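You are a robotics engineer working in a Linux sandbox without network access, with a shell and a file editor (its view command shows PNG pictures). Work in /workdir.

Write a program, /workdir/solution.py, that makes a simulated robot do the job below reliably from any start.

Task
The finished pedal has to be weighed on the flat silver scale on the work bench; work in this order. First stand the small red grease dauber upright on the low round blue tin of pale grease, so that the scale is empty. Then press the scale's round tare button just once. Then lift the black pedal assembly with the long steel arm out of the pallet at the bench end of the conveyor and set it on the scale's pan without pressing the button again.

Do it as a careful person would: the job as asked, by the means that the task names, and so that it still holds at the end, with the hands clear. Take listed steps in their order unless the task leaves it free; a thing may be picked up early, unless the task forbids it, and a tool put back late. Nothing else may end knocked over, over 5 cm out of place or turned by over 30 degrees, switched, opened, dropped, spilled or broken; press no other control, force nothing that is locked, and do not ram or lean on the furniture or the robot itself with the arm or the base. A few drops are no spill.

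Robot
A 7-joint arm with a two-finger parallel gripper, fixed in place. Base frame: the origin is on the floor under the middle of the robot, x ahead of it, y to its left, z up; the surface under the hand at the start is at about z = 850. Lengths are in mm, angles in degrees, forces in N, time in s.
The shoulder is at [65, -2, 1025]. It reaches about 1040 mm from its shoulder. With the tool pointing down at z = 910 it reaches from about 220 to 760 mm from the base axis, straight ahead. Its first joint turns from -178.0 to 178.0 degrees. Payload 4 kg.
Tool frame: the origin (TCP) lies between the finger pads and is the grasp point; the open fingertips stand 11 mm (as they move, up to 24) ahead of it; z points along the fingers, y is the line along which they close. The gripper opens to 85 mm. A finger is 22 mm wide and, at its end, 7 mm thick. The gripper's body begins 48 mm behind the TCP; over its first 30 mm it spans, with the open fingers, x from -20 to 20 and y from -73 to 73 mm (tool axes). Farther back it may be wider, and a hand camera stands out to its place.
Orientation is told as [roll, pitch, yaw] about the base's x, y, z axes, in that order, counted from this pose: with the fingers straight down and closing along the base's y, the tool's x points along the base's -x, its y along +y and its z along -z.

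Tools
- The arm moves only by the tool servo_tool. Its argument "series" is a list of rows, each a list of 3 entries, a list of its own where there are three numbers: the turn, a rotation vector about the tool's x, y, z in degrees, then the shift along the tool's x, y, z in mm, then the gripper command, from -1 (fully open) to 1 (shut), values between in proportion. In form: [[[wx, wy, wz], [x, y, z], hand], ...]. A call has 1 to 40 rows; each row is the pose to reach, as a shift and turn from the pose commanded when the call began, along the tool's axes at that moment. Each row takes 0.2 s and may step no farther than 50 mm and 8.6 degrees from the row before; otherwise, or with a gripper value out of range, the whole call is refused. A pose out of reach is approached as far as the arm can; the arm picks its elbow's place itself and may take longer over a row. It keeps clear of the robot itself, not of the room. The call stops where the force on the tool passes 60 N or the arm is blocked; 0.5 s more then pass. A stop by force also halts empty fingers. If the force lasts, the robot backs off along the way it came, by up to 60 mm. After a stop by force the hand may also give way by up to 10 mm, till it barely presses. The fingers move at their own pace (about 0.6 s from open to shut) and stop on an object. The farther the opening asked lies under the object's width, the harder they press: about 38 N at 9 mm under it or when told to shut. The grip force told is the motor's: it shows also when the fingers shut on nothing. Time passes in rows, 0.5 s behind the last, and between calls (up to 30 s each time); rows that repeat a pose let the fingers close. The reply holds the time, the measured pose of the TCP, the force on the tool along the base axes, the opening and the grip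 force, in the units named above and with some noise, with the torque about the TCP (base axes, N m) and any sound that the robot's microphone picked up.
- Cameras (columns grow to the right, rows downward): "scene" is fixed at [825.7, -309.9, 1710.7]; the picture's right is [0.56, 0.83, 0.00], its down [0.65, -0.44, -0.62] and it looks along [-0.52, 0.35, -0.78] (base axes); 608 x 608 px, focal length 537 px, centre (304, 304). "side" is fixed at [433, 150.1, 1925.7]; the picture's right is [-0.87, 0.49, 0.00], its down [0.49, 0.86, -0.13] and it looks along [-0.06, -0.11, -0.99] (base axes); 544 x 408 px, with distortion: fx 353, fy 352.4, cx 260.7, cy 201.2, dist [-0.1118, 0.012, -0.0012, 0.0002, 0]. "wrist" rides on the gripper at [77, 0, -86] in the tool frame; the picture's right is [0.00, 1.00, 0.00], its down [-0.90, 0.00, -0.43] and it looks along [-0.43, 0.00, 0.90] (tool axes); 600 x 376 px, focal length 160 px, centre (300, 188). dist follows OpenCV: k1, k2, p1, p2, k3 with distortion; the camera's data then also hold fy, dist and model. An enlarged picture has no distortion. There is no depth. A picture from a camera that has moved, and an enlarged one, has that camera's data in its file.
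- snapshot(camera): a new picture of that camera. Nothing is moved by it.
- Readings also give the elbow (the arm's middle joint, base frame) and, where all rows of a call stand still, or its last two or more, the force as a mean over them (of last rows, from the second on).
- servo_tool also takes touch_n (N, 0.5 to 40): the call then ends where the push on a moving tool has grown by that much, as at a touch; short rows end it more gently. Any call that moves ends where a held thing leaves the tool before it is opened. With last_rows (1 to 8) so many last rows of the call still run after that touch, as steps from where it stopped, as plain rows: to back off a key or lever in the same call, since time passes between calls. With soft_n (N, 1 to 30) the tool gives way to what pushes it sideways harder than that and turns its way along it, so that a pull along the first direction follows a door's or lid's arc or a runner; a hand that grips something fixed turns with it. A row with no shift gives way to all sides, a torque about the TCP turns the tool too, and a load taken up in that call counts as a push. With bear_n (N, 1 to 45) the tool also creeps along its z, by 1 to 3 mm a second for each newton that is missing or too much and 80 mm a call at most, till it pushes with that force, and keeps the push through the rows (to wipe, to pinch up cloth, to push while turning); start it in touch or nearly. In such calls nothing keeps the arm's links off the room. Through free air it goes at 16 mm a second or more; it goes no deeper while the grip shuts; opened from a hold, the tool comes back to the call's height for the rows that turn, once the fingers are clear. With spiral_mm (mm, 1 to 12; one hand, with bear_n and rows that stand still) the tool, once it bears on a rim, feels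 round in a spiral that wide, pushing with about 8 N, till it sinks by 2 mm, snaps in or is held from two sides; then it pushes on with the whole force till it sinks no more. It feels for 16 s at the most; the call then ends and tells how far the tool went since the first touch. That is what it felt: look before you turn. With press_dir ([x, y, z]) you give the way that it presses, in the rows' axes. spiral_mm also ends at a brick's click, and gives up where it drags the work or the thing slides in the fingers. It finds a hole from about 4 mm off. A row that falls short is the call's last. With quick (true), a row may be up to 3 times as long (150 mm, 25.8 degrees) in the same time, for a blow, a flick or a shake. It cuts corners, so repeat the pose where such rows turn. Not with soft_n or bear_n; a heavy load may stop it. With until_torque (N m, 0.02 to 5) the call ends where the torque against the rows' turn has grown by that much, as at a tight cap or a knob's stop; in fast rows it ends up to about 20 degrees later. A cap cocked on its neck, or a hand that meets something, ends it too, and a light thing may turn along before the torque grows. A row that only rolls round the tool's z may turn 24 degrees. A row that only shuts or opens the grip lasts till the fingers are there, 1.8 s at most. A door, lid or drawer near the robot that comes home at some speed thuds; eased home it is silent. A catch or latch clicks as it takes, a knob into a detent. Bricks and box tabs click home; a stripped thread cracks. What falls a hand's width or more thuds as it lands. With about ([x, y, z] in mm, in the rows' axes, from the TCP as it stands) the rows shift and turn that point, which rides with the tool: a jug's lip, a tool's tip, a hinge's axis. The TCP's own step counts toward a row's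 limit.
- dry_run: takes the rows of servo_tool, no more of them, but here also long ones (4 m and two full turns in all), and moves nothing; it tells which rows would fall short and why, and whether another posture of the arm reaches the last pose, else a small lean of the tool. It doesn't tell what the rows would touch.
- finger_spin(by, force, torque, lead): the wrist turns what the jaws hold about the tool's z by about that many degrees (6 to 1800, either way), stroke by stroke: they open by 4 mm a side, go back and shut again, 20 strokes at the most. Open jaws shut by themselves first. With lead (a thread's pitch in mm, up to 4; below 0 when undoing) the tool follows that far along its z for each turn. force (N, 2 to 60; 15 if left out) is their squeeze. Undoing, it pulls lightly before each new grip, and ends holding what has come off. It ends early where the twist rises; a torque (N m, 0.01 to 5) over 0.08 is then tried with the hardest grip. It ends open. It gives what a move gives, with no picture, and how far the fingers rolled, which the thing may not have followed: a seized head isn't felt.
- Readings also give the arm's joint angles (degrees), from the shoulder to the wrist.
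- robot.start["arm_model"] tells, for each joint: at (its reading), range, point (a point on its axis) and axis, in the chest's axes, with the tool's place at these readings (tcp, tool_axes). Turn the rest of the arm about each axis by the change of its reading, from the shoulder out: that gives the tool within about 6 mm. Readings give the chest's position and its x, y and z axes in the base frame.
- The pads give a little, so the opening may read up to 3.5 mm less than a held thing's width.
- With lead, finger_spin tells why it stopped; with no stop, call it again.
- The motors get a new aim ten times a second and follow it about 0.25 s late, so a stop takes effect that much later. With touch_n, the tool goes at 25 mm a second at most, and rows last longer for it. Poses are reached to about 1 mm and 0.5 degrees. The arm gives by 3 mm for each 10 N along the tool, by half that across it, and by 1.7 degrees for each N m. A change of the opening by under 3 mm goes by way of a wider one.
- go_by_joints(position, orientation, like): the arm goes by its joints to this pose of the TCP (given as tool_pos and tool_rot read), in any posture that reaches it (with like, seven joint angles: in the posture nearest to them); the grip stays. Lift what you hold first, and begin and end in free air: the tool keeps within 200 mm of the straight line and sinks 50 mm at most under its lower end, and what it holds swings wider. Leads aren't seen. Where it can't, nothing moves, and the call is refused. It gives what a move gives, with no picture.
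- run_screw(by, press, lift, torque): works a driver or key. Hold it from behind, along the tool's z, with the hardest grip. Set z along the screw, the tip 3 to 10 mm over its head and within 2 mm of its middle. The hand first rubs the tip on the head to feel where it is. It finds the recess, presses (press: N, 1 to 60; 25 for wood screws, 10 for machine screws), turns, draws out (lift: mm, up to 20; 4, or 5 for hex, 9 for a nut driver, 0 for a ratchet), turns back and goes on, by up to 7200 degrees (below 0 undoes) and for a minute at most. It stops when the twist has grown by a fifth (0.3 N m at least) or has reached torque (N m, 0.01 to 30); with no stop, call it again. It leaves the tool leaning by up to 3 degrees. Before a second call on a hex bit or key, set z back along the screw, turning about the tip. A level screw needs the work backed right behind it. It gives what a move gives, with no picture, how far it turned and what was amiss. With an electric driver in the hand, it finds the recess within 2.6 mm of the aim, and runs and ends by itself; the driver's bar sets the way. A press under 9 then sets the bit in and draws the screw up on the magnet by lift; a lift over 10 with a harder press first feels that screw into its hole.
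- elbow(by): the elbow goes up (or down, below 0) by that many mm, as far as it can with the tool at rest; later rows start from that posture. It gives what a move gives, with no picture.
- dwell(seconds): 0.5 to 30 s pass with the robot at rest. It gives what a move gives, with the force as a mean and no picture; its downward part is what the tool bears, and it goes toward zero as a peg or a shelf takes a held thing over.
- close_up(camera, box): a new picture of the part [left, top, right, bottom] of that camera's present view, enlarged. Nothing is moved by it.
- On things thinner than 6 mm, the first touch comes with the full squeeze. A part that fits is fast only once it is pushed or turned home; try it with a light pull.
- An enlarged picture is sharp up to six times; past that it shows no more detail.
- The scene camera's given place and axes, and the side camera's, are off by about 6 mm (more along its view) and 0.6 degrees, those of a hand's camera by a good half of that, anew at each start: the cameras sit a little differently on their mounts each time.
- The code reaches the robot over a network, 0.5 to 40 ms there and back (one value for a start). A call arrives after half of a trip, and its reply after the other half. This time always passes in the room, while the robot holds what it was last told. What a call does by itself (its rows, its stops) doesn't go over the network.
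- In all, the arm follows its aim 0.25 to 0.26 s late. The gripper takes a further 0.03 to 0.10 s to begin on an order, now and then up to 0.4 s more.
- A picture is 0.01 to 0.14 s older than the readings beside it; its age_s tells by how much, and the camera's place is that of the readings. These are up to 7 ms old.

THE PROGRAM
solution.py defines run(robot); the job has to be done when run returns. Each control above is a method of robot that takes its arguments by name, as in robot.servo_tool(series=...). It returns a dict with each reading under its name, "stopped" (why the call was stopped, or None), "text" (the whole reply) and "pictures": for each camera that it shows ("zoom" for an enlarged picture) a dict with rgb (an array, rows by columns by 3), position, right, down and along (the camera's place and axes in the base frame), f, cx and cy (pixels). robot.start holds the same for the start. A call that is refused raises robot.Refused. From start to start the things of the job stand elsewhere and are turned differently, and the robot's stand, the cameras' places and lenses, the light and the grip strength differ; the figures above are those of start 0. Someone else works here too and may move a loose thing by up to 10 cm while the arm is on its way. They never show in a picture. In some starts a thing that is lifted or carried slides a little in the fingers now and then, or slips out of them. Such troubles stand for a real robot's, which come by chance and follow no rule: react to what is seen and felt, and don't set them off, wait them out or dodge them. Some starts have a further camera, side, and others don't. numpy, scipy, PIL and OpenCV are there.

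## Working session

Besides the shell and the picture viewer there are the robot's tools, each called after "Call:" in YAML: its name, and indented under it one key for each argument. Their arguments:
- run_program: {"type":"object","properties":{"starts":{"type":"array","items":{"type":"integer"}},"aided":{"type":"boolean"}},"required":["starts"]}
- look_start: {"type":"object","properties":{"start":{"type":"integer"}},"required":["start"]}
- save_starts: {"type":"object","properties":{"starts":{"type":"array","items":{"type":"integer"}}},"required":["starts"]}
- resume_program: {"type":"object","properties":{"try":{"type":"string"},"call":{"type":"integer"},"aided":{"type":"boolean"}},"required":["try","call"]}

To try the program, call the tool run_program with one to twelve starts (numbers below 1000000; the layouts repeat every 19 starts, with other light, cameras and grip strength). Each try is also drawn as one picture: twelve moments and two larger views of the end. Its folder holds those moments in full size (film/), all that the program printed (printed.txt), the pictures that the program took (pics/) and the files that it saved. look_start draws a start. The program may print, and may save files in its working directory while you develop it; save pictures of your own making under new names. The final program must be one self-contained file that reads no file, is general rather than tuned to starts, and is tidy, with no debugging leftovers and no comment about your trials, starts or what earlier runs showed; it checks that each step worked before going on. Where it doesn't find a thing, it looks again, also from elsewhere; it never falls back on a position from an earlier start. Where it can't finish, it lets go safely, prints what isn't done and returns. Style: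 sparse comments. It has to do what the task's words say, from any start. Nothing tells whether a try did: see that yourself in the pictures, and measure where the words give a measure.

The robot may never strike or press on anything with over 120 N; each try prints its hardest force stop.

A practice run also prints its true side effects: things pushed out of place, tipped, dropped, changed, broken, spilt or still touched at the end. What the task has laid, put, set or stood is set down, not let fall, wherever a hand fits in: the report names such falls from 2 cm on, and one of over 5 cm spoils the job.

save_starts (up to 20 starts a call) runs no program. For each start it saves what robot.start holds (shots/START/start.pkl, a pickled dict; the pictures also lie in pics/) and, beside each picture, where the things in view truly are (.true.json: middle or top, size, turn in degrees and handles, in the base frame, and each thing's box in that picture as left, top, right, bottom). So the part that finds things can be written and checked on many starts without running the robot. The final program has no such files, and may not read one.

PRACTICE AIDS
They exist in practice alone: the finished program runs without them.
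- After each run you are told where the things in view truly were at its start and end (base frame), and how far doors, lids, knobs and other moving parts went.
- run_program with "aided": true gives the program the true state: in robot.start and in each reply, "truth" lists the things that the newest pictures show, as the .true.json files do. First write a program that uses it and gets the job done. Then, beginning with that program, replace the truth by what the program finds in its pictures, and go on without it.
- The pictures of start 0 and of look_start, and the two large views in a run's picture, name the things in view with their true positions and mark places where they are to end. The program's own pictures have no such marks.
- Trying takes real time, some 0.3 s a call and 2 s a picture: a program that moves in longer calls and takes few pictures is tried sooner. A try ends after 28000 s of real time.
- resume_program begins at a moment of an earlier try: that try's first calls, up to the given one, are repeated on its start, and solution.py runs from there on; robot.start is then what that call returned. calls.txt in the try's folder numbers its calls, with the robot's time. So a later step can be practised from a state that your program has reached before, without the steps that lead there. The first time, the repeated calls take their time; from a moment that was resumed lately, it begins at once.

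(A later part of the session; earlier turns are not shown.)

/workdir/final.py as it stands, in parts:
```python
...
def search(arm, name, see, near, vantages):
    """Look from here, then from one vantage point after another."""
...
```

Call:
run_program:
  starts: [108,110,109,50]
  aided: true

```text
start 108: the program ran to its end; ended at 237 s after 177 calls; force stops 0; side effects: none; picture: runs/056_start108/film.png
truly, at the start (base frame, mm): grease dauber middle [398.0, 438.0, 903.0], turned -35.0 degrees; grease tin middle [225.0, 331.0, 862.0], turned -172.0 degrees; parts scale tare button middle [364.0, 516.0, 869.0], slid to -0.0 (shut 0.0, open 2.0); pedal assembly middle [575.0, -148.0, 955.0], turned 180.0 degrees; parts scale pan top [419.0, 412.0, 868.0], turned 180.0 degrees; parts bin middle [80.0, 490.0, 885.0], turned 180.0 degrees; cap screw middle [115.0, 491.0, 859.0], turned -12.0 degrees; cap screw middle [69.0, 471.0, 859.0], turned 98.0 degrees; cap screw middle [82.0, 514.0, 859.0], turned 112.0 degrees; cap screw middle [93.0, 529.0, 859.0], turned -70.0 degrees; line direction switch middle [-75.0, 500.0, 947.0], turned to -40.0 degrees (shut -40.0, open 40.0); cap screw middle [98.0, 553.0, 859.0], turned -82.0 degrees; parts scale middle [419.0, 430.0, 859.0], turned 180.0 degrees; cap screw middle [46.0, 533.0, 859.0], turned 4.0 degrees; far belt button middle [-75.0, 585.0, 943.0], slid to -0.0 (shut 0.0, open 4.0)
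truly, at the end (base frame, mm): grease dauber middle [226.0, 327.0, 909.0], turned -23.0 degrees; grease tin middle [225.0, 331.0, 862.0], turned -172.0 degrees; parts scale tare button middle [364.0, 516.0, 869.0], slid to -0.0 (shut 0.0, open 2.0); pedal assembly middle [422.0, 393.0, 926.0], turned -180.0 degrees; parts scale pan top [419.0, 412.0, 868.0], turned 180.0 degrees; pedal arm middle [368.0, 525.0, 963.0], turned to -0.0 degrees (shut 0.0, open 13.0); parts scale middle [419.0, 430.0, 859.0], turned 180.0 degrees; parts bin middle [80.0, 490.0, 885.0], turned 180.0 degrees; cap screw middle [93.0, 529.0, 859.0], turned -70.0 degrees; cap screw middle [98.0, 553.0, 859.0], turned -82.0 degrees; cap screw middle [82.0, 514.0, 859.0], turned 112.0 degrees; cap screw middle [69.0, 471.0, 859.0], turned 98.0 degrees; black block middle [508.0, 46.0, 918.0], turned -180.0 degrees
truly, parts that move: parts scale tare button slides from 0 (shut) to 2 (open) mm: -0 at the start, -0 to 1.6 on the way, -0 at the end; line direction switch turns from -40 (shut) to 40 (open) degrees: -40 at the start, -40 to -40 on the way, -40 at the end; far belt button slides from 0 (shut) to 4 (open) mm: -0 at the start, -0 to -0 on the way, -0 at the end; pedal arm turns from 0 (shut) to 13 (open) degrees: -0 at the start, -0 to -0 on the way, -0 at the end

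start 110: the program ran to its end; ended at 106 s after 85 calls; force stops 0; side effects: none; picture: runs/056_start110/film.png
truly, at the start (base frame, mm): grease dauber middle [496.0, 574.0, 903.0], turned 34.0 degrees; grease tin middle [292.0, 715.0, 862.0], turned 17.0 degrees; parts scale tare button middle [445.0, 619.0, 869.0], slid to -0.0 (shut 0.0, open 2.0); pedal assembly middle [625.0, -148.0, 955.0], turned 180.0 degrees; parts scale pan top [500.0, 515.0, 868.0], turned 180.0 degrees; pedal arm middle [572.0, -16.0, 992.0], turned to -0.0 degrees (shut 0.0, open 13.0); black block middle [557.0, 47.0, 918.0], turned 180.0 degrees; fixture pallet middle [635.0, -50.0, 921.0], turned 180.0 degrees
truly, at the end (base frame, mm): grease dauber middle [293.0, 717.0, 909.0], turned 57.0 degrees; grease tin middle [292.0, 715.0, 862.0], turned 17.0 degrees; parts scale tare button middle [445.0, 619.0, 869.0], slid to -0.0 (shut 0.0, open 2.0); pedal assembly middle [499.0, 493.0, 926.0], turned -179.0 degrees; parts scale pan top [500.0, 515.0, 868.0], turned 180.0 degrees; pedal arm middle [444.0, 625.0, 963.0], turned to -0.0 degrees (shut 0.0, open 13.0); parts scale middle [500.0, 533.0, 859.0], turned 180.0 degrees; cap screw middle [148.0, 553.0, 859.0], turned -82.0 degrees; cap screw middle [143.0, 529.0, 859.0], turned -70.0 degrees; pivot bush middle [166.0, 678.0, 864.0], turned 139.0 degrees; parts bin middle [130.0, 490.0, 885.0], turned 180.0 degrees; cap screw middle [132.0, 514.0, 859.0], turned 112.0 degrees
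truly, parts that move: parts scale tare button slides from 0 (shut) to 2 (open) mm: -0 at the start, -0 to 1.3 on the way, -0 at the end; pedal arm turns from 0 (shut) to 13 (open) degrees: -0 at the start, -0 to -0 on the way, -0 at the end; line direction switch turns from -40 (shut) to 40 (open) degrees: -40 at the start, -40 to -40 on the way, -40 at the end

start 109: the program ran to its end; ended at 107 s after 84 calls; force stops 0; side effects: none; picture: runs/056_start109/film.png
truly, at the start (base frame, mm): grease dauber middle [354.0, 619.0, 903.0], turned -42.0 degrees; grease tin middle [171.0, 470.0, 862.0], turned 72.0 degrees; pedal assembly middle [525.0, -98.0, 955.0], turned 180.0 degrees; parts scale pan top [400.0, 613.0, 868.0], turned 180.0 degrees; parts bin middle [30.0, 540.0, 885.0], turned 180.0 degrees; cap screw middle [19.0, 521.0, 859.0], turned 98.0 degrees; cap screw middle [65.0, 541.0, 859.0], turned -12.0 degrees; line direction switch middle [-125.0, 550.0, 947.0], turned to -40.0 degrees (shut -40.0, open 40.0); cap screw middle [32.0, 564.0, 859.0], turned 112.0 degrees; cap screw middle [43.0, 579.0, 859.0], turned -70.0 degrees; cap screw middle [48.0, 603.0, 859.0], turned -82.0 degrees; cap screw middle [-4.0, 583.0, 859.0], turned 4.0 degrees; far belt button middle [-125.0, 635.0, 943.0], slid to -0.0 (shut 0.0, open 4.0); ram switch middle [-220.0, 550.0, 947.0], turned to -40.0 degrees (shut -40.0, open 40.0)
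truly, at the end (base frame, mm): grease dauber middle [168.0, 471.0, 909.0], turned -26.0 degrees; grease tin middle [171.0, 470.0, 862.0], turned 72.0 degrees; parts scale tare button middle [345.0, 717.0, 869.0], slid to -0.0 (shut 0.0, open 2.0); pedal assembly middle [387.0, 580.0, 926.0], turned -178.0 degrees; parts scale pan top [400.0, 613.0, 868.0], turned 180.0 degrees; pedal arm middle [329.0, 710.0, 963.0], turned to -0.0 degrees (shut 0.0, open 13.0); parts scale middle [400.0, 631.0, 859.0], turned 180.0 degrees; parts bin middle [30.0, 540.0, 885.0], turned 180.0 degrees; parts bin middle [30.0, 740.0, 885.0], turned 180.0 degrees; cap screw middle [32.0, 564.0, 859.0], turned 112.0 degrees; pivot bush middle [42.0, 772.0, 863.0], turned -140.0 degrees
truly, parts that move: line direction switch turns from -40 (shut) to 40 (open) degrees: -40 at the start, -40 to -40 on the way, -40 at the end; far belt button slides from 0 (shut) to 4 (open) mm: -0 at the start, -0 to -0 on the way, -0 at the end; ram switch turns from -40 (shut) to 40 (open) degrees: -40 at the start, -40 to -40 on the way, -40 at the end; parts scale tare button slides from 0 (shut) to 2 (open) mm: -0 at the start, -0 to 1.5 on the way, -0 at the end; pedal arm turns from 0 (shut) to 13 (open) degrees: -0 at the start, -0 to -0 on the way, -0 at the end

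start 50: the program ran to its end; ended at 109 s after 90 calls; force stops 0; side effects: none; picture: runs/056_start50/film.png
truly, at the start (base frame, mm): grease dauber middle [627.0, 471.0, 903.0], turned 44.0 degrees; grease tin middle [187.0, 327.0, 862.0], turned -16.0 degrees; parts scale tare button middle [552.0, 516.0, 869.0], slid to -0.0 (shut 0.0, open 2.0); pedal assembly middle [625.0, -148.0, 955.0], turned 180.0 degrees; parts scale pan top [607.0, 412.0, 868.0], turned 180.0 degrees; pedal arm middle [572.0, -16.0, 992.0], turned to -0.0 degrees (shut 0.0, open 13.0); black block middle [557.0, 47.0, 918.0], turned 180.0 degrees; fixture pallet middle [635.0, -50.0, 921.0], turned 180.0 degrees
truly, at the end (base frame, mm): grease dauber middle [187.0, 325.0, 909.0], turned 64.0 degrees; grease tin middle [187.0, 327.0, 862.0], turned -16.0 degrees; parts scale tare button middle [552.0, 516.0, 869.0], slid to -0.0 (shut 0.0, open 2.0); pedal assembly middle [596.0, 389.0, 926.0], turned -178.0 degrees; parts scale pan top [607.0, 412.0, 868.0], turned 180.0 degrees; pedal arm middle [540.0, 519.0, 963.0], turned to -0.0 degrees (shut 0.0, open 13.0); parts scale middle [607.0, 430.0, 859.0], turned 180.0 degrees; black block middle [557.0, 47.0, 918.0], turned 180.0 degrees
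truly, parts that move: parts scale tare button slides from 0 (shut) to 2 (open) mm: -0 at the start, -0 to 2 on the way, -0 at the end; pedal arm turns from 0 (shut) to 13 (open) degrees: -0 at the start, -0 to -0 on the way, -0 at the end; line direction switch turns from -40 (shut) to 40 (open) degrees: -40 at the start, -40 to -40 on the way, -40 at the end; far belt button slides from 0 (shut) to 4 (open) mm: -0 at the start, -0 to -0 on the way, -0 at the end; ram switch turns from -40 (shut) to 40 (open) degrees: -40 at the start, -40 to -40 on the way, -40 at the end
```

```bash
cd /workdir && cp final.py solution.py && python rs.py 056
```

```text
== runs/056_start108 
CAL [-0.5  0.4  3.7] t1.0(1,-2) d0.99(1,-1) d0.99(1,-1) d0.98(1,-0) t0.81(1,-1) t0.87(1,-0) d0.9(1,0) s1.24(0,-2) s0.99(0,-2) p0.85(1,-3) p0.84(1,-2) S0 p0.85(0,-2) p0.84(0,-2) S0 
  !!glide<lift_pedal 98.6 [ 567.9 -104.8 1062.2] [-0.6 -0.4 -0.4] [-0.01, 0.02, 0.02] 0.0 ['stopped in row 8: the held thing left the tool; '] J[-26, 36, -2, 58, -21, 97, 114
 p0.84(2,-2) p0.84(0,-2) [slide draw_off_ t=127.0 [6, -46, -62] tilt 0] S21 p0.85(0,-0) p0.83(1,-2) [slide draw_off_ t=150.5 [6, -45, -36] tilt 0] S0 S0 S6 p0.8(-0,-4) p0.79(2,-4) [slide draw_off_ t=192.3 [5, -41, -31] tilt 5] S4 S4 S4 f0.19 s-0.03(NONE) p0.77(1,-2) f0.77 draws 27
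== runs/056_start109 
CAL [ 1.4 -4.5 -4.8] t1.0(-3,1) d0.98(-1,2) d0.97(0,1) d(NONE) d0.98(-0,0) d0.98(-0,1) d0.97(0,0) t0.87(0,1) t0.91(0,1) d0.95(0,1) s0.63(-2,-1) s0.67(-2,-2) p0.78(2,-0) p0.88(2,-0) S0 S0 S0 f0.42 p0.76(0,2) f0.8 draws 5
== runs/056_start110 
CAL [ 1.1  0.1 -1.9] t0.99(-0,2) d0.98(-1,-1) d0.98(-1,-1) d0.98(-2,-0) d0.98(-2,-0) d0.98(-2,-0) d0.99(-1,0) [slide carry_to_ t=25.1 [1, 1, -27] tilt 0] t0.86(0,0) t0.91(-0,0) d0.93(-1,-1) s0.84(-2,-1) s0.78(-2,-2) p0.87(1,-0) p0.88(2,-2) S0 S0 S0 f0.39 p0.8(1,3) f0.74 draws 5
== runs/056_start50 
CAL [ 1.4  3.7 -3.6] t0.98(-0,-2) d0.96(2,-2) d0.98(0,-1) d0.98(-0,-0) d0.98(-0,-0) d0.98(0,-1) d0.98(0,-0) t0.82(2,-0) t0.84(1,-0) d0.94(0,0) s0.88(-1,-2) s0.49(-1,-1) p0.88(3,-3) p0.86(2,-3) S0 S0 S0 f0.03 s0.04(NONE) p0.76(1,3) f0.8 draws 6
```

```bash
cd /workdir && grep -v "best\|see_" runs/056_start108/log.txt | awk '($2+0>58 && $2+0<80) || ($2+0>170 && $2+0<225) || $1=="SUNK"' | cut -c1-175 | sed 's/  */ /g'
```

```text
grasp_pedal<weigh_pedal 58.3 [ 568.2 -105.2 989.5] [-0.6 -0.1 0.3] [-0.18, -0.03, -0.04] 11.8 REL [ 6.8 -42.8 -34.5] 0
draw_off_pins<lift_pedal 60.4 [ 569.4 -104.7 991.5] [ -0.9 -0.2 -14.6] [-0.18, -0.03, 0.01] 11.8 REL [ 6.6 -43.3 -34.5] 1
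draw_off_pins<lift_pedal 61.7 [ 569.7 -104.8 995.1] [ -1. -0.8 -14.9] [-0.26, -0.06, 0.03] 11.8 REL [ 6.3 -43.2 -34.1] 1
draw_off_pins<lift_pedal 63.0 [ 568.5 -104.6 1000. ] [ 1. -0.2 -14.5] [-0.16, -0.32, 0.09] 11.8 REL [ 6.5 -43.4 -34. ] 0
draw_off_pins<lift_pedal 64.4 [ 569.5 -104.8 1003.7] [ 0.2 -0. -14.2] [-0.16, -0.17, 0.02] 11.8 REL [ 6.5 -43.2 -34.7] 1
draw_off_pins<lift_pedal 65.8 [ 569.3 -105.1 1011.5] [ -0.2 0.2 -14.3] [-0.16, -0.21, -0.02] 11.8 REL [ 6.7 -42.9 -34.5] 1
SUNK 0 0.12s
glide<lift_pedal 68.1 [ 569.2 -104.9 1060.5] [ 1.3 -0.2 0.1] [0.03, 0.0, 0.03] 0.1 
let_go<weigh_pedal 69.4 [ 569. -104.6 1059.8] [0.1 0.1 0.1] [0.0, -0.02, -0.02] 17.0 REL [ 6. -43.4 -104.8] 0
let_go<weigh_pedal 71.1 [ 566.4 -104.2 1126.2] [0.5 0. 0.1] [0.03, 0.02, 0.0] 17.0 
rise<weigh_pedal 72.8 [ 566.4 -104.3 1126.1] [-0.2 0.2 0.2] [0.02, 0.0, 0.0] 84.7 
weigh_pedal 74.4 [ 569.9 -105.4 1117.8] [-0.2 0.3 -0.2] [0.0, -0.01, 0.02] 84.7 
grasp_pedal<weigh_pedal 76.4 [ 567.3 -85.3 1049.5] [ 0.2 0.2 -0.7] [-0.05, -0.02, 0.0] 35.8 
grasp_pedal<weigh_pedal 78.8 [ 567.9 -80.7 1009.3] [-0.2 0.1 -0.4] [0.01, -0.02, -0.02] 35.8 
SUNK 0 0.12s
SUNK 21 0.09s
SUNK 0 0.12s
SUNK 0 0.11s
SUNK 6 0.11s
let_go<weigh_pedal 170.3 [ 571.1 -104.6 1016.3] [ 3.2 0.3 -0.8] [0.08, -0.04, -0.06] 17.0 REL [ 5.9 -43.4 -43.3] 6
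let_go<weigh_pedal 172.0 [ 568.4 -105.3 1078.8] [0.4 0.6 0.2] [0.03, 0.0, -0.03] 17.0 
rise<weigh_pedal 174.1 [ 569.6 -105.6 1109.8] [-0.1 -0. 0.2] [-0.02, 0.01, -0.03] 85.3 
weigh_pedal 175.6 [ 570.9 -104.9 1116.9] [0.1 0.4 0.6] [-0.01, 0.02, 0.0] 85.3 
grasp_pedal<weigh_pedal 177.8 [ 569.2 -85.3 1048.4] [ 0.2 0.1 -0.5] [0.03, -0.01, 0.01] 35.7 
grasp_pedal<weigh_pedal 180.1 [ 573.2 -83.4 1012.4] [ 0.4 -0.9 0.3] [0.01, -0.01, -0.01] 35.7 
grasp_pedal<weigh_pedal 182.7 [ 573. -83.7 1012.6] [ 0.1 -0.3 0.4] [-0.02, 0.13, -0.01] 11.6 REL [ 5. -62.3 -48.6] 4
grasp_pedal<weigh_pedal 184.2 [ 573. -83.7 1012.7] [ 0.1 0.3 -0.2] [0.02, -0.02, -0.01] 15.8 REL [ 5. -62.3 -48.7] 4
grasp_pedal<weigh_pedal 185.9 [ 573. -104. 1009.8] [0.4 0.5 0.9] [-0.02, 0.03, 0.02] 15.8 REL [ 5. -42. -45.8] 4
grasp_pedal<weigh_pedal 188.0 [ 574.3 -103.8 995.5] [ 0.9 -0.3 7.2] [-0.1, -0.12, 0.04] 16.0 REL [ 4.7 -41.2 -31.5] 5
grasp_pedal<weigh_pedal 190.3 [ 572.9 -104.2 994.8] [-0.8 -0.5 1.2] [0.04, 0.02, -0.02] 11.9 REL [ 5.1 -40.8 -30.8] 5
draw_off_pins<lift_pedal 192.3 [ 573.1 -104. 994.8] [ -0.1 -2.6 -16.3] [-0.09, -0.6, 0.0] 11.9 REL [ 4.9 -41. -30.8] 5
draw_off_pins<lift_pedal 193.6 [ 572.6 -104.4 995.5] [ -0.9 -2.6 -24.8] [-0.27, -0.62, 0.08] 11.9 REL [ 5.4 -41.6 -31.5] 4
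draw_off_pins<lift_pedal 195.0 [ 572.4 -104.6 995.6] [ -2.5 -2. -21.2] [-0.26, -0.32, 0.01] 11.9 REL [ 5.6 -41.4 -31.6] 4
draw_off_pins<lift_pedal 196.3 [ 571.8 -105. 996.1] [ -1.7 -0. -16.7] [-0.18, -0.15, 0.07] 11.9 REL [ 5.2 -41. -32.1] 3
draw_off_pins<lift_pedal 197.6 [ 571.8 -105.1 996.1] [ -1.6 0.7 -14.9] [-0.1, -0.18, 0.1] 11.9 REL [ 5.2 -40.9 -32.1] 3
tip_loose<draw_off_pins 198.9 [ 572.8 -104.6 995.6] [ -6.3 4.5 -16.6] [-0.32, -0.48, -0.07] 11.9 REL [ 5.2 -41.4 -31.6] 4
tip_loose<draw_off_pins 200.2 [ 573.7 -103.8 995.5] [-15.6 7.6 -18.3] [-0.61, -1.32, -0.17] 11.9 REL [ 5.3 -41.2 -31.5] 5
tip_loose<draw_off_pins 201.6 [ 575.9 -104.5 995.9] [-19.3 6.9 -18.5] [-0.51, -1.74, -0.09] 12.6 REL [ 4.1 -41.5 -31.9] 5
tip_loose<draw_off_pins 202.9 [ 576.2 -104.5 996.3] [-27.5 8.8 -19.5] [-0.49, -2.34, -0.2] 12.6 REL [ 3.8 -41.5 -32.3] 5
tip_loose<draw_off_pins 204.2 [ 576.7 -105.1 997.5] [-36.4 9.9 -17.7] [-0.3, -2.35, -0.25] 13.6 REL [ 4.3 -40.9 -33.5] 5
tip_loose<draw_off_pins 206.1 [ 572.2 -106. 1000.1] [ 1.9 1.1 -15.3] [-0.09, -0.43, 0.01] 11.8 REL [ 5.8 -41. -35.1] 3
draw_off_pins<lift_pedal 207.4 [ 572. -106.2 1004.4] [ 0.7 0.2 -13.9] [-0.14, -0.26, -0.04] 11.8 REL [ 6. -40.8 -34.4] 3
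draw_off_pins<lift_pedal 208.9 [ 573.4 -107.9 1012.2] [ -0.2 0.1 -14.1] [-0.22, -0.21, -0.03] 11.8 REL [ 5.6 -41.1 -35.2] 3
SUNK 4 0.12s
glide<lift_pedal 211.2 [ 571.5 -102.7 1064.7] [ 0.1 -3.2 -14.6] [-0.45, -0.21, 0.12] 11.8 REL [ 5.5 -41.3 -34.7] 4
SUNK 4 0.14s
glide<lift_pedal 213.6 [ 563.1 -104.7 1145.6] [ -0.5 0. -15.9] [-0.2, -0.17, -0.08] 11.8 REL [ 4.9 -40.3 -34.6] 3
SUNK 4 0.11s
glide<<genexpr> 218.8 [ 455.5 290.8 1144.7] [ 0.9 -0.9 -14.3] [-0.16, -0.23, -0.01] 11.8 REL [ 5.5 -41.8 -37.7] 4
glide<<genexpr> 221.9 [ 414.6 437.5 1070. ] [ -0.5 -0.2 -14.6] [-0.16, -0.2, 0.06] 11.8 REL [ 5.4 -41.5 -38. ] 4
glide<carry_to_pan 224.7 [ 413.2 436.8 1002.3] [ 0.6 0.5 -13.1] [-0.18, -0.17, 0.03] 11.8 REL [ 4.8 -41.8 -38.3] 4
```

```bash
cd /workdir && cp final_v4.py final.py && cp final.py solution.py && cmp solution.py runs/055_start100/solution.py && echo same && grep -n "open(\|pickle\|truth\|#" solution.py; python - <<'E'
import ast,re
s=open('solution.py').read(); t=ast.parse(s)
names=[n.name for n in ast.walk(t) if isinstance(n,(ast.FunctionDef,ast.ClassDef))]+re.findall(r'\b[A-Z][A-Z_]{2,}\b',s)+[a.asname or a.name for n in ast.walk(t) if isinstance(n,(ast.Import,ast.ImportFrom)) for a in n.names]
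print('used once:',sorted({n for n in names if len(re.findall(r'\b'+n+r'\b',s))<2}))
E
```

```text
same
18:# Places to look from: TCP, yaw, tilt.
33:# Geometry
105:# Shapes as convex solids. The pedal's y runs along its steel arm; the scale's origin is its button.
128:# Pictures
229:# The arm
348:# Finding the dauber
411:# Finding the tin and the scale
494:# Finding the pedal
543:# Step 1: the dauber
599:        else:  # A hand that lies this flat has room only along the bench.
658:# Step 2: the tare button
681:# Step 3: the pedal
694:    if not arm.go(entry, axes, step=5, touch_n=8):  # It may be perched on the nest's pins.
used once: ['BORDER_CONSTANT', 'CC_STAT_AREA', 'INTER_LINEAR', 'TCP', 'TM_CCOEFF_NORMED', 'run']
```

Call:
run_program:
  starts: [112,113,114,115,116,117,118,119,120,121]

```text
start 112: the program ran to its end; ended at 107 s after 82 calls; force stops 0; side effects: none; picture: runs/057_start112/film.png
truly, at the start (base frame, mm): grease dauber middle [650.0, 289.0, 903.0], turned 27.0 degrees; grease tin middle [232.0, 290.0, 862.0], turned -8.0 degrees; parts scale tare button middle [552.0, 466.0, 869.0], slid to -0.0 (shut 0.0, open 2.0); pedal assembly middle [575.0, -198.0, 955.0], turned 180.0 degrees; parts scale pan top [607.0, 362.0, 868.0], turned 180.0 degrees; parts bin middle [80.0, 440.0, 885.0], turned 180.0 degrees; cap screw middle [115.0, 441.0, 859.0], turned -12.0 degrees; cap screw middle [69.0, 421.0, 859.0], turned 98.0 degrees; cap screw middle [82.0, 464.0, 859.0], turned 112.0 degrees; cap screw middle [93.0, 479.0, 859.0], turned -70.0 degrees; cap screw middle [98.0, 503.0, 859.0], turned -82.0 degrees; cap screw middle [46.0, 483.0, 859.0], turned 4.0 degrees; pivot bush middle [116.0, 628.0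, 864.0], turned 139.0 degrees; parts bin middle [80.0, 640.0, 885.0], turned 180.0 degrees; pivot bush middle [61.0, 626.0, 864.0], turned -56.0 degrees; pivot bush middle [92.0, 672.0, 863.0], turned -140.0 degrees
truly, at the end (base frame, mm): grease dauber middle [232.0, 291.0, 909.0], turned 72.0 degrees; grease tin middle [232.0, 290.0, 862.0], turned -8.0 degrees; parts scale tare button middle [552.0, 466.0, 869.0], slid to -0.0 (shut 0.0, open 2.0); pedal assembly middle [607.0, 342.0, 926.0], turned -179.0 degrees; parts scale pan top [607.0, 362.0, 868.0], turned 180.0 degrees; pedal arm middle [552.0, 473.0, 963.0], turned to -0.0 degrees (shut 0.0, open 13.0); parts scale middle [607.0, 380.0, 859.0], turned 180.0 degrees; black block middle [507.0, -3.0, 918.0], turned 180.0 degrees
truly, parts that move: parts scale tare button slides from 0 (shut) to 2 (open) mm: -0 at the start, -0 to 1.4 on the way, -0 at the end; pedal arm turns from 0 (shut) to 13 (open) degrees: -0 at the start, -0 to -0 on the way, -0 at the end

start 113: the program ran to its end; ended at 97 s after 79 calls; force stops 0; side effects: none; picture: runs/057_start113/film.png
truly, at the start (base frame, mm): grease dauber middle [506.0, 478.0, 903.0], turned 94.0 degrees; grease tin middle [247.0, 515.0, 862.0], turned -101.0 degrees; parts scale tare button middle [451.0, 516.0, 869.0], slid to -0.0 (shut 0.0, open 2.0); pedal assembly middle [575.0, -148.0, 955.0], turned 180.0 degrees; parts scale pan top [506.0, 412.0, 868.0], turned 180.0 degrees; parts bin middle [80.0, 490.0, 885.0], turned 180.0 degrees; line direction switch middle [-75.0, 500.0, 947.0], turned to -40.0 degrees (shut -40.0, open 40.0); cap screw middle [69.0, 471.0, 859.0], turned 98.0 degrees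; cap screw middle [115.0, 491.0, 859.0], turned -12.0 degrees; cap screw middle [82.0, 514.0, 859.0], turned 112.0 degrees; cap screw middle [93.0, 529.0, 859.0], turned -70.0 degrees; cap screw middle [46.0, 533.0, 859.0], turned 4.0 degrees; cap screw middle [98.0, 553.0, 859.0], turned -82.0 degrees; far belt button middle [-75.0, 585.0, 943.0], slid to -0.0 (shut 0.0, open 4.0); line start button middle [-75.0, 675.0, 943.0], slid to -0.0 (shut 0.0, open 4.0); pivot bush middle [116.0, 678.0, 864.0], turned 139.0 degrees
truly, at the end (base frame, mm): grease dauber middle [244.0, 514.0, 909.0], turned 118.0 degrees; grease tin middle [247.0, 515.0, 862.0], turned -101.0 degrees; parts scale tare button middle [451.0, 516.0, 869.0], slid to -0.0 (shut 0.0, open 2.0); pedal assembly middle [507.0, 392.0, 926.0], turned -180.0 degrees; parts scale pan top [506.0, 412.0, 868.0], turned 180.0 degrees; pedal arm middle [453.0, 523.0, 963.0], turned to -0.0 degrees (shut 0.0, open 13.0); parts scale middle [506.0, 430.0, 859.0], turned 180.0 degrees; black block middle [507.0, 47.0, 918.0], turned 180.0 degrees
truly, parts that move: parts scale tare button slides from 0 (shut) to 2 (open) mm: -0 at the start, -0 to 1.4 on the way, -0 at the end; line direction switch turns from -40 (shut) to 40 (open) degrees: -40 at the start, -40 to -40 on the way, -40 at the end; far belt button slides from 0 (shut) to 4 (open) mm: -0 at the start, -0 to -0 on the way, -0 at the end; line start button slides from 0 (shut) to 4 (open) mm: -0 at the start, -0 to -0 on the way, -0 at the end; pedal arm turns from 0 (shut) to 13 (open) degrees: -0 at the start, -0 to -0 on the way, -0 at the end

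start 114: the program ran to its end; ended at 94 s after 78 calls; force stops 0; side effects: none; picture: runs/057_start114/film.png
truly, at the start (base frame, mm): grease dauber middle [490.0, 379.0, 903.0], turned -51.0 degrees; grease tin middle [291.0, 404.0, 862.0], turned 108.0 degrees; parts scale tare button middle [395.0, 433.0, 869.0], slid to -0.0 (shut 0.0, open 2.0); pedal assembly middle [575.0, -198.0, 955.0], turned 180.0 degrees; parts scale pan top [450.0, 329.0, 868.0], turned 180.0 degrees; parts bin middle [80.0, 440.0, 885.0], turned 180.0 degrees; cap screw middle [69.0, 421.0, 859.0], turned 98.0 degrees; line direction switch middle [-75.0, 450.0, 947.0], turned to -40.0 degrees (shut -40.0, open 40.0); cap screw middle [115.0, 441.0, 859.0], turned -12.0 degrees; cap screw middle [82.0, 464.0, 859.0], turned 112.0 degrees; cap screw middle [93.0, 479.0, 859.0], turned -70.0 degrees; cap screw middle [98.0, 503.0, 859.0], turned -82.0 degrees; cap screw middle [46.0, 483.0, 859.0], turned 4.0 degrees; far belt button middle [-75.0, 535.0, 943.0], slid to -0.0 (shut 0.0, open 4.0); pivot bush middle [116.0, 628.0, 864.0], turned 139.0 degrees; parts bin middle [80.0, 640.0, 885.0], turned 180.0 degrees
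truly, at the end (base frame, mm): grease dauber middle [290.0, 404.0, 909.0], turned -33.0 degrees; grease tin middle [291.0, 404.0, 862.0], turned 108.0 degrees; parts scale tare button middle [395.0, 433.0, 869.0], slid to -0.0 (shut 0.0, open 2.0); pedal assembly middle [452.0, 310.0, 926.0], turned -179.0 degrees; parts scale pan top [450.0, 329.0, 868.0], turned 180.0 degrees; pedal arm middle [397.0, 442.0, 963.0], turned to -0.0 degrees (shut 0.0, open 13.0); parts scale middle [450.0, 347.0, 859.0], turned 180.0 degrees; black block middle [507.0, -3.0, 918.0], turned 180.0 degrees; cap screw middle [115.0, 441.0, 859.0], turned -12.0 degrees; parts bin middle [80.0, 440.0, 885.0], turned 180.0 degrees; cap screw middle [93.0, 479.0, 859.0], turned -70.0 degrees
truly, parts that move: parts scale tare button slides from 0 (shut) to 2 (open) mm: -0 at the start, -0 to 1.7 on the way, -0 at the end; line direction switch turns from -40 (shut) to 40 (open) degrees: -40 at the start, -40 to -40 on the way, -40 at the end; far belt button slides from 0 (shut) to 4 (open) mm: -0 at the start, -0 to -0 on the way, -0 at the end; line start button slides from 0 (shut) to 4 (open) mm: -0 at the start, -0 to -0 on the way, -0 at the end; pedal arm turns from 0 (shut) to 13 (open) degrees: -0 at the start, -0 to -0 on the way, -0 at the end

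start 115: the program ran to its end; ended at 97 s after 74 calls; force stops 0; side effects: none; picture: runs/057_start115/film.png
truly, at the start (base frame, mm): grease dauber middle [439.0, 442.0, 903.0], turned 171.0 degrees; grease tin middle [183.0, 316.0, 862.0], turned 9.0 degrees; parts scale tare button middle [345.0, 546.0, 869.0], slid to -0.0 (shut 0.0, open 2.0); pedal assembly middle [525.0, -198.0, 955.0], turned 180.0 degrees; parts scale pan top [400.0, 442.0, 868.0], turned -180.0 degrees; line direction switch middle [-125.0, 450.0, 947.0], turned to -40.0 degrees (shut -40.0, open 40.0); parts bin middle [30.0, 440.0, 885.0], turned -180.0 degrees; cap screw middle [19.0, 421.0, 859.0], turned 98.0 degrees; cap screw middle [65.0, 441.0, 859.0], turned -12.0 degrees; cap screw middle [31.0, 464.0, 859.0], turned 112.0 degrees; cap screw middle [42.0, 479.0, 859.0], turned -70.0 degrees; cap screw middle [47.0, 503.0, 859.0], turned -82.0 degrees; cap screw middle [-4.0, 483.0, 859.0], turned 4.0 degrees; far belt button middle [-125.0, 535.0, 943.0], slid to -0.0 (shut 0.0, open 4.0); ram switch middle [-220.0, 450.0, 947.0], turned to -40.0 degrees (shut -40.0, open 40.0); line start button middle [-125.0, 625.0, 943.0], slid to -0.0 (shut 0.0, open 4.0)
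truly, at the end (base frame, mm): grease dauber middle [183.0, 315.0, 909.0], turned -169.0 degrees; grease tin middle [183.0, 316.0, 862.0], turned 9.0 degrees; parts scale tare button middle [345.0, 546.0, 869.0], slid to -0.0 (shut 0.0, open 2.0); pedal assembly middle [402.0, 421.0, 926.0], turned -179.0 degrees; parts scale pan top [400.0, 442.0, 868.0], turned 180.0 degrees; pedal arm middle [347.0, 553.0, 963.0], turned to -0.0 degrees (shut 0.0, open 13.0); parts scale middle [400.0, 460.0, 859.0], turned 180.0 degrees; cap screw middle [47.0, 503.0, 859.0], turned -82.0 degrees; cap screw middle [42.0, 479.0, 859.0], turned -70.0 degrees; parts bin middle [30.0, 440.0, 885.0], turned -180.0 degrees; cap screw middle [31.0, 464.0, 859.0], turned 112.0 degrees
truly, parts that move: parts scale tare button slides from 0 (shut) to 2 (open) mm: -0 at the start, -0 to 1.5 on the way, -0 at the end; line direction switch turns from -40 (shut) to 40 (open) degrees: -40 at the start, -40 to -40 on the way, -40 at the end; far belt button slides from 0 (shut) to 4 (open) mm: -0 at the start, -0 to -0 on the way, -0 at the end; ram switch turns from -40 (shut) to 40 (open) degrees: -40 at the start, -40 to -40 on the way, -40 at the end; line start button slides from 0 (shut) to 4 (open) mm: -0 at the start, -0 to -0 on the way, -0 at the end; pedal arm turns from 0 (shut) to 13 (open) degrees: -0 at the start, -0 to -0 on the way, -0 at the end

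start 116: the program ran to its end; ended at 99 s after 79 calls; force stops 0; side effects: none; picture: runs/057_start116/film.png
truly, at the start (base frame, mm): grease dauber middle [430.0, 470.0, 903.0], turned 155.0 degrees; grease tin middle [175.0, 419.0, 862.0], turned 109.0 degrees; parts scale tare button middle [345.0, 638.0, 869.0], slid to -0.0 (shut 0.0, open 2.0); pedal assembly middle [525.0, -98.0, 955.0], turned 180.0 degrees; parts scale pan top [400.0, 534.0, 868.0], turned 180.0 degrees; pedal arm middle [472.0, 34.0, 992.0], turned to -0.0 degrees (shut 0.0, open 13.0); black block middle [457.0, 97.0, 918.0], turned 180.0 degrees; fixture pallet middle [535.0, 0.0, 921.0], turned 180.0 degrees
truly, at the end (base frame, mm): grease dauber middle [175.0, 417.0, 909.0], turned 178.0 degrees; grease tin middle [175.0, 419.0, 862.0], turned 109.0 degrees; parts scale tare button middle [345.0, 638.0, 869.0], slid to -0.0 (shut 0.0, open 2.0); pedal assembly middle [402.0, 515.0, 926.0], turned -179.0 degrees; parts scale pan top [400.0, 534.0, 868.0], turned 180.0 degrees; pedal arm middle [348.0, 647.0, 963.0], turned to -0.0 degrees (shut 0.0, open 13.0); parts scale middle [400.0, 552.0, 859.0], turned 180.0 degrees; parts bin middle [30.0, 540.0, 885.0], turned 180.0 degrees; cap screw middle [32.0, 564.0, 859.0], turned 112.0 degrees
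truly, parts that move: parts scale tare button slides from 0 (shut) to 2 (open) mm: -0 at the start, -0 to 1.4 on the way, -0 at the end; pedal arm turns from 0 (shut) to 13 (open) degrees: -0 at the start, -0 to -0 on the way, -0 at the end; line direction switch turns from -40 (shut) to 40 (open) degrees: -40 at the start, -40 to -40 on the way, -40 at the end; far belt button slides from 0 (shut) to 4 (open) mm: -0 at the start, -0 to -0 on the way, -0 at the end

start 117: the program ran to its end; ended at 125 s after 98 calls; force stops 0; side effects: none; picture: runs/057_start117/film.png
truly, at the start (base frame, mm): grease dauber middle [411.0, 421.0, 903.0], turned -84.0 degrees; grease tin middle [291.0, 532.0, 862.0], turned 126.0 degrees; parts scale tare button middle [395.0, 482.0, 869.0], slid to -0.0 (shut 0.0, open 2.0); pedal assembly middle [575.0, -148.0, 955.0], turned 180.0 degrees; parts scale pan top [450.0, 378.0, 868.0], turned 180.0 degrees; pedal arm middle [522.0, -16.0, 992.0], turned to -0.0 degrees (shut 0.0, open 13.0); black block middle [507.0, 47.0, 918.0], turned 180.0 degrees; fixture pallet middle [585.0, -50.0, 921.0], turned 180.0 degrees
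truly, at the end (base frame, mm): grease dauber middle [287.0, 532.0, 909.0], turned -68.0 degrees; grease tin middle [291.0, 532.0, 862.0], turned 126.0 degrees; parts scale tare button middle [395.0, 482.0, 869.0], slid to -0.0 (shut 0.0, open 2.0); pedal assembly middle [450.0, 355.0, 926.0], turned 179.0 degrees; parts scale pan top [450.0, 378.0, 868.0], turned 180.0 degrees; pedal arm middle [399.0, 488.0, 963.0], turned to -0.0 degrees (shut 0.0, open 13.0); parts scale middle [450.0, 396.0, 859.0], turned 180.0 degrees; black block middle [507.0, 47.0, 918.0], turned 180.0 degrees; parts bin middle [80.0, 490.0, 885.0], turned 180.0 degrees; cap screw middle [93.0, 529.0, 859.0], turned -70.0 degrees; cap screw middle [98.0, 553.0, 859.0], turned -82.0 degrees
truly, parts that move: parts scale tare button slides from 0 (shut) to 2 (open) mm: -0 at the start, -0 to 1.5 on the way, -0 at the end; pedal arm turns from 0 (shut) to 13 (open) degrees: -0 at the start, -0 to -0 on the way, -0 at the end

start 118: the program ran to its end; ended at 105 s after 88 calls; force stops 0; side effects: none; picture: runs/057_start118/film.png
truly, at the start (base frame, mm): grease dauber middle [401.0, 510.0, 903.0], turned -19.0 degrees; grease tin middle [199.0, 532.0, 862.0], turned 86.0 degrees; parts scale tare button middle [313.0, 566.0, 869.0], slid to -0.0 (shut 0.0, open 2.0); pedal assembly middle [525.0, -98.0, 955.0], turned 180.0 degrees; parts scale pan top [368.0, 462.0, 868.0], turned 180.0 degrees; pedal arm middle [472.0, 34.0, 992.0], turned to -0.0 degrees (shut 0.0, open 13.0); black block middle [457.0, 97.0, 918.0], turned 180.0 degrees; fixture pallet middle [535.0, 0.0, 921.0], turned 180.0 degrees; parts scale middle [368.0, 480.0, 859.0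], turned 180.0 degrees
truly, at the end (base frame, mm): grease dauber middle [199.0, 534.0, 909.0], turned 1.0 degrees; grease tin middle [199.0, 532.0, 862.0], turned 86.0 degrees; parts scale tare button middle [313.0, 566.0, 869.0], slid to -0.0 (shut 0.0, open 2.0); pedal assembly middle [368.0, 443.0, 926.0], turned -179.0 degrees; parts scale pan top [368.0, 462.0, 868.0], turned 180.0 degrees; pedal arm middle [313.0, 574.0, 963.0], turned to -0.0 degrees (shut 0.0, open 13.0); parts scale middle [368.0, 480.0, 859.0], turned 180.0 degrees; parts bin middle [30.0, 540.0, 885.0], turned 180.0 degrees; cap screw middle [43.0, 579.0, 859.0], turned -70.0 degrees; cap screw middle [48.0, 603.0, 859.0], turned -82.0 degrees; cap screw middle [32.0, 564.0, 859.0], turned 112.0 degrees; cap screw middle [19.0, 521.0, 859.0], turned 98.0 degrees; black block middle [457.0, 97.0, 918.0], turned 180.0 degrees
truly, parts that move: parts scale tare button slides from 0 (shut) to 2 (open) mm: -0 at the start, -0 to 1.5 on the way, -0 at the end; pedal arm turns from 0 (shut) to 13 (open) degrees: -0 at the start, -0 to -0 on the way, -0 at the end

start 119: the program ran to its end; ended at 63 s after 69 calls; force stops 0; side effects: none; picture: runs/057_start119/film.png
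truly, at the start (base frame, mm): grease dauber middle [449.0, 460.0, 903.0], turned 21.0 degrees; grease tin middle [321.0, 285.0, 862.0], turned 141.0 degrees; parts scale tare button middle [445.0, 593.0, 869.0], slid to -0.0 (shut 0.0, open 2.0); pedal assembly middle [625.0, -198.0, 955.0], turned 180.0 degrees; parts scale pan top [500.0, 489.0, 868.0], turned 180.0 degrees; pedal arm middle [572.0, -66.0, 992.0], turned to -0.0 degrees (shut 0.0, open 13.0); black block middle [557.0, -3.0, 918.0], turned 180.0 degrees
truly, at the end (base frame, mm): grease dauber middle [322.0, 285.0, 909.0], turned 25.0 degrees; grease tin middle [321.0, 285.0, 862.0], turned 141.0 degrees; parts scale tare button middle [445.0, 593.0, 869.0], slid to -0.0 (shut 0.0, open 2.0); pedal assembly middle [625.0, -198.0, 955.0], turned 180.0 degrees; parts scale pan top [500.0, 489.0, 868.0], turned 180.0 degrees; parts scale middle [500.0, 507.0, 859.0], turned 180.0 degrees; black block middle [557.0, -3.0, 918.0], turned 180.0 degrees
truly, parts that move: parts scale tare button slides from 0 (shut) to 2 (open) mm: -0 at the start, -0 to -0 on the way, -0 at the end; pedal arm turns from 0 (shut) to 13 (open) degrees: -0 at the start, -0 to -0 on the way, -0 at the end; line direction switch turns from -40 (shut) to 40 (open) degrees: -40 at the start, -40 to -40 on the way, -40 at the end; far belt button slides from 0 (shut) to 4 (open) mm: -0 at the start, -0 to -0 on the way, -0 at the end
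Not done: press the tare button, set the pedal on the pan (the scale wasn't found).

start 120: the program ran to its end; ended at 96 s after 74 calls; force stops 0; side effects: none; picture: runs/057_start120/film.png
truly, at the start (base frame, mm): grease dauber middle [560.0, 490.0, 903.0], turned -26.0 degrees; grease tin middle [321.0, 481.0, 862.0], turned -88.0 degrees; parts scale tare button middle [520.0, 516.0, 869.0], slid to -0.0 (shut 0.0, open 2.0); pedal assembly middle [575.0, -148.0, 955.0], turned 180.0 degrees; parts scale pan top [575.0, 412.0, 868.0], turned 180.0 degrees; parts bin middle [80.0, 490.0, 885.0], turned 180.0 degrees; cap screw middle [115.0, 491.0, 859.0], turned -12.0 degrees; cap screw middle [69.0, 471.0, 859.0], turned 98.0 degrees; cap screw middle [82.0, 514.0, 859.0], turned 112.0 degrees; cap screw middle [93.0, 529.0, 859.0], turned -70.0 degrees; cap screw middle [98.0, 553.0, 859.0], turned -82.0 degrees; cap screw middle [46.0, 533.0, 859.0], turned 4.0 degrees
truly, at the end (base frame, mm): grease dauber middle [321.0, 484.0, 909.0], turned -8.0 degrees; grease tin middle [321.0, 481.0, 862.0], turned -88.0 degrees; parts scale tare button middle [520.0, 516.0, 869.0], slid to -0.0 (shut 0.0, open 2.0); pedal assembly middle [576.0, 395.0, 926.0], turned -178.0 degrees; parts scale pan top [575.0, 412.0, 868.0], turned 180.0 degrees; pedal arm middle [519.0, 526.0, 963.0], turned to -0.0 degrees (shut 0.0, open 13.0); parts scale middle [575.0, 430.0, 859.0], turned 180.0 degrees; black block middle [507.0, 47.0, 918.0], turned 180.0 degrees
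truly, parts that move: parts scale tare button slides from 0 (shut) to 2 (open) mm: -0 at the start, -0 to 1.4 on the way, -0 at the end; pedal arm turns from 0 (shut) to 13 (open) degrees: -0 at the start, -0 to -0 on the way, -0 at the end

start 121: the program ran to its end; ended at 99 s after 78 calls; force stops 0; side effects: none; picture: runs/057_start121/film.png
truly, at the start (base frame, mm): grease dauber middle [414.0, 588.0, 903.0], turned 113.0 degrees; grease tin middle [201.0, 360.0, 862.0], turned -91.0 degrees; parts scale tare button middle [395.0, 626.0, 869.0], slid to -0.0 (shut 0.0, open 2.0); pedal assembly middle [575.0, -148.0, 955.0], turned 180.0 degrees; parts scale pan top [450.0, 522.0, 868.0], turned 180.0 degrees; pedal arm middle [522.0, -16.0, 992.0], turned to -0.0 degrees (shut 0.0, open 13.0); black block middle [507.0, 47.0, 918.0], turned 180.0 degrees; fixture pallet middle [585.0, -50.0, 921.0], turned 180.0 degrees
truly, at the end (base frame, mm): grease dauber middle [199.0, 360.0, 909.0], turned 122.0 degrees; grease tin middle [201.0, 360.0, 862.0], turned -91.0 degrees; parts scale tare button middle [395.0, 626.0, 869.0], slid to -0.0 (shut 0.0, open 2.0); pedal assembly middle [451.0, 500.0, 926.0], turned -179.0 degrees; parts scale pan top [450.0, 522.0, 868.0], turned 180.0 degrees; pedal arm middle [396.0, 631.0, 963.0], turned to -0.0 degrees (shut 0.0, open 13.0); parts scale middle [450.0, 540.0, 859.0], turned 180.0 degrees; cap screw middle [98.0, 553.0, 859.0], turned -82.0 degrees; cap screw middle [93.0, 529.0, 859.0], turned -70.0 degrees; pivot bush middle [116.0, 678.0, 864.0], turned 139.0 degrees; parts bin middle [80.0, 490.0, 885.0], turned 180.0 degrees; cap screw middle [82.0, 514.0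, 859.0], turned 112.0 degrees
truly, parts that move: parts scale tare button slides from 0 (shut) to 2 (open) mm: -0 at the start, -0 to 1.4 on the way, -0 at the end; pedal arm turns from 0 (shut) to 13 (open) degrees: -0 at the start, -0 to -0 on the way, -0 at the end; line direction switch turns from -40 (shut) to 40 (open) degrees: -40 at the start, -40 to -40 on the way, -40 at the end; far belt button slides from 0 (shut) to 4 (open) mm: -0 at the start, -0 to -0 on the way, -0 at the end
```

```bash
cd /workdir && python audit.py 057; python - <<'E'
import glob,re
out=[]
for d in sorted(glob.glob('runs/057_*')):
    s=''.join(dict(servo_tool='s',go_by_joints='J',snapshot='p',close_up='z')[l.split()[3]] for l in open(d+'/calls.txt'))
    head=s[:re.search('zsssssJps',s).end()]
    out.append((d[14:],len(re.findall('zssss(?=s[pJ])',head[24:]))))
print(out)
E
```

```text
057_start112 dauber grips 1 pedal grips 1 | 0@1012 0@1060 0@1140 0@1066b ''
057_start113 dauber grips 1 pedal grips 1 | 1@1007 1@1064 1@1140 1@1065b 1@1064b ''
057_start114 dauber grips 1 pedal grips 1 | 0@1009 0@1058 1@1140 0@1065b 0@1065b ''
057_start115 dauber grips 1 pedal grips 1 | 1@1008 1@1060 0@1141 0@1065b ''
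057_start116 dauber grips 1 pedal grips 1 | 0@1009 0@1065 1@1140 0@1065b 0@1065b ''
057_start117 dauber grips 1 pedal grips 2 | 3@1009 21@1122 21@1116 | 0@1009 0@1060 3@1139 3@1063b 3@1063b ''
057_start118 dauber grips 1 pedal grips 1 | 0@1008 0@1064 0@1138 0@1064b ''
057_start119 dauber grips 1 pedal grips 0  "Not done: press the tare button, set the pedal on the pan (the scale wasn't found)."
057_start120 dauber grips 1 pedal grips 1 | 1@1008 1@1060 1@1139 1@1064b ''
057_start121 dauber grips 1 pedal grips 1 | 1@1008 1@1060 1@1139 1@1065b 1@1065b ''Traceback (most recent call last):
  File "<stdin>", line 5, in <module>
AttributeError: 'NoneType' object has no attribute 'end'
```

```bash
cd /workdir && python - <<'E'
import glob,json,cv2,numpy as np
ims=[]
for f in sorted(glob.glob('runs/057_start119/pics/*.png')):
    n=int(f.split('/')[-1][:3])
    if n<33: continue
    im=cv2.resize(cv2.imread(f),(300,188),interpolation=cv2.INTER_AREA); cv2.putText(im,f.split('/')[-1][:5],(5,20),0,0.6,(0,0,255),2); ims.append(im)
while len(ims)%5: ims.append(ims[0]*0)
cv2.imwrite('v/s119.png',np.vstack([np.hstack(ims[i:i+5]) for i in range(0,len(ims),5)]))
E
```

```text
(no output)
```

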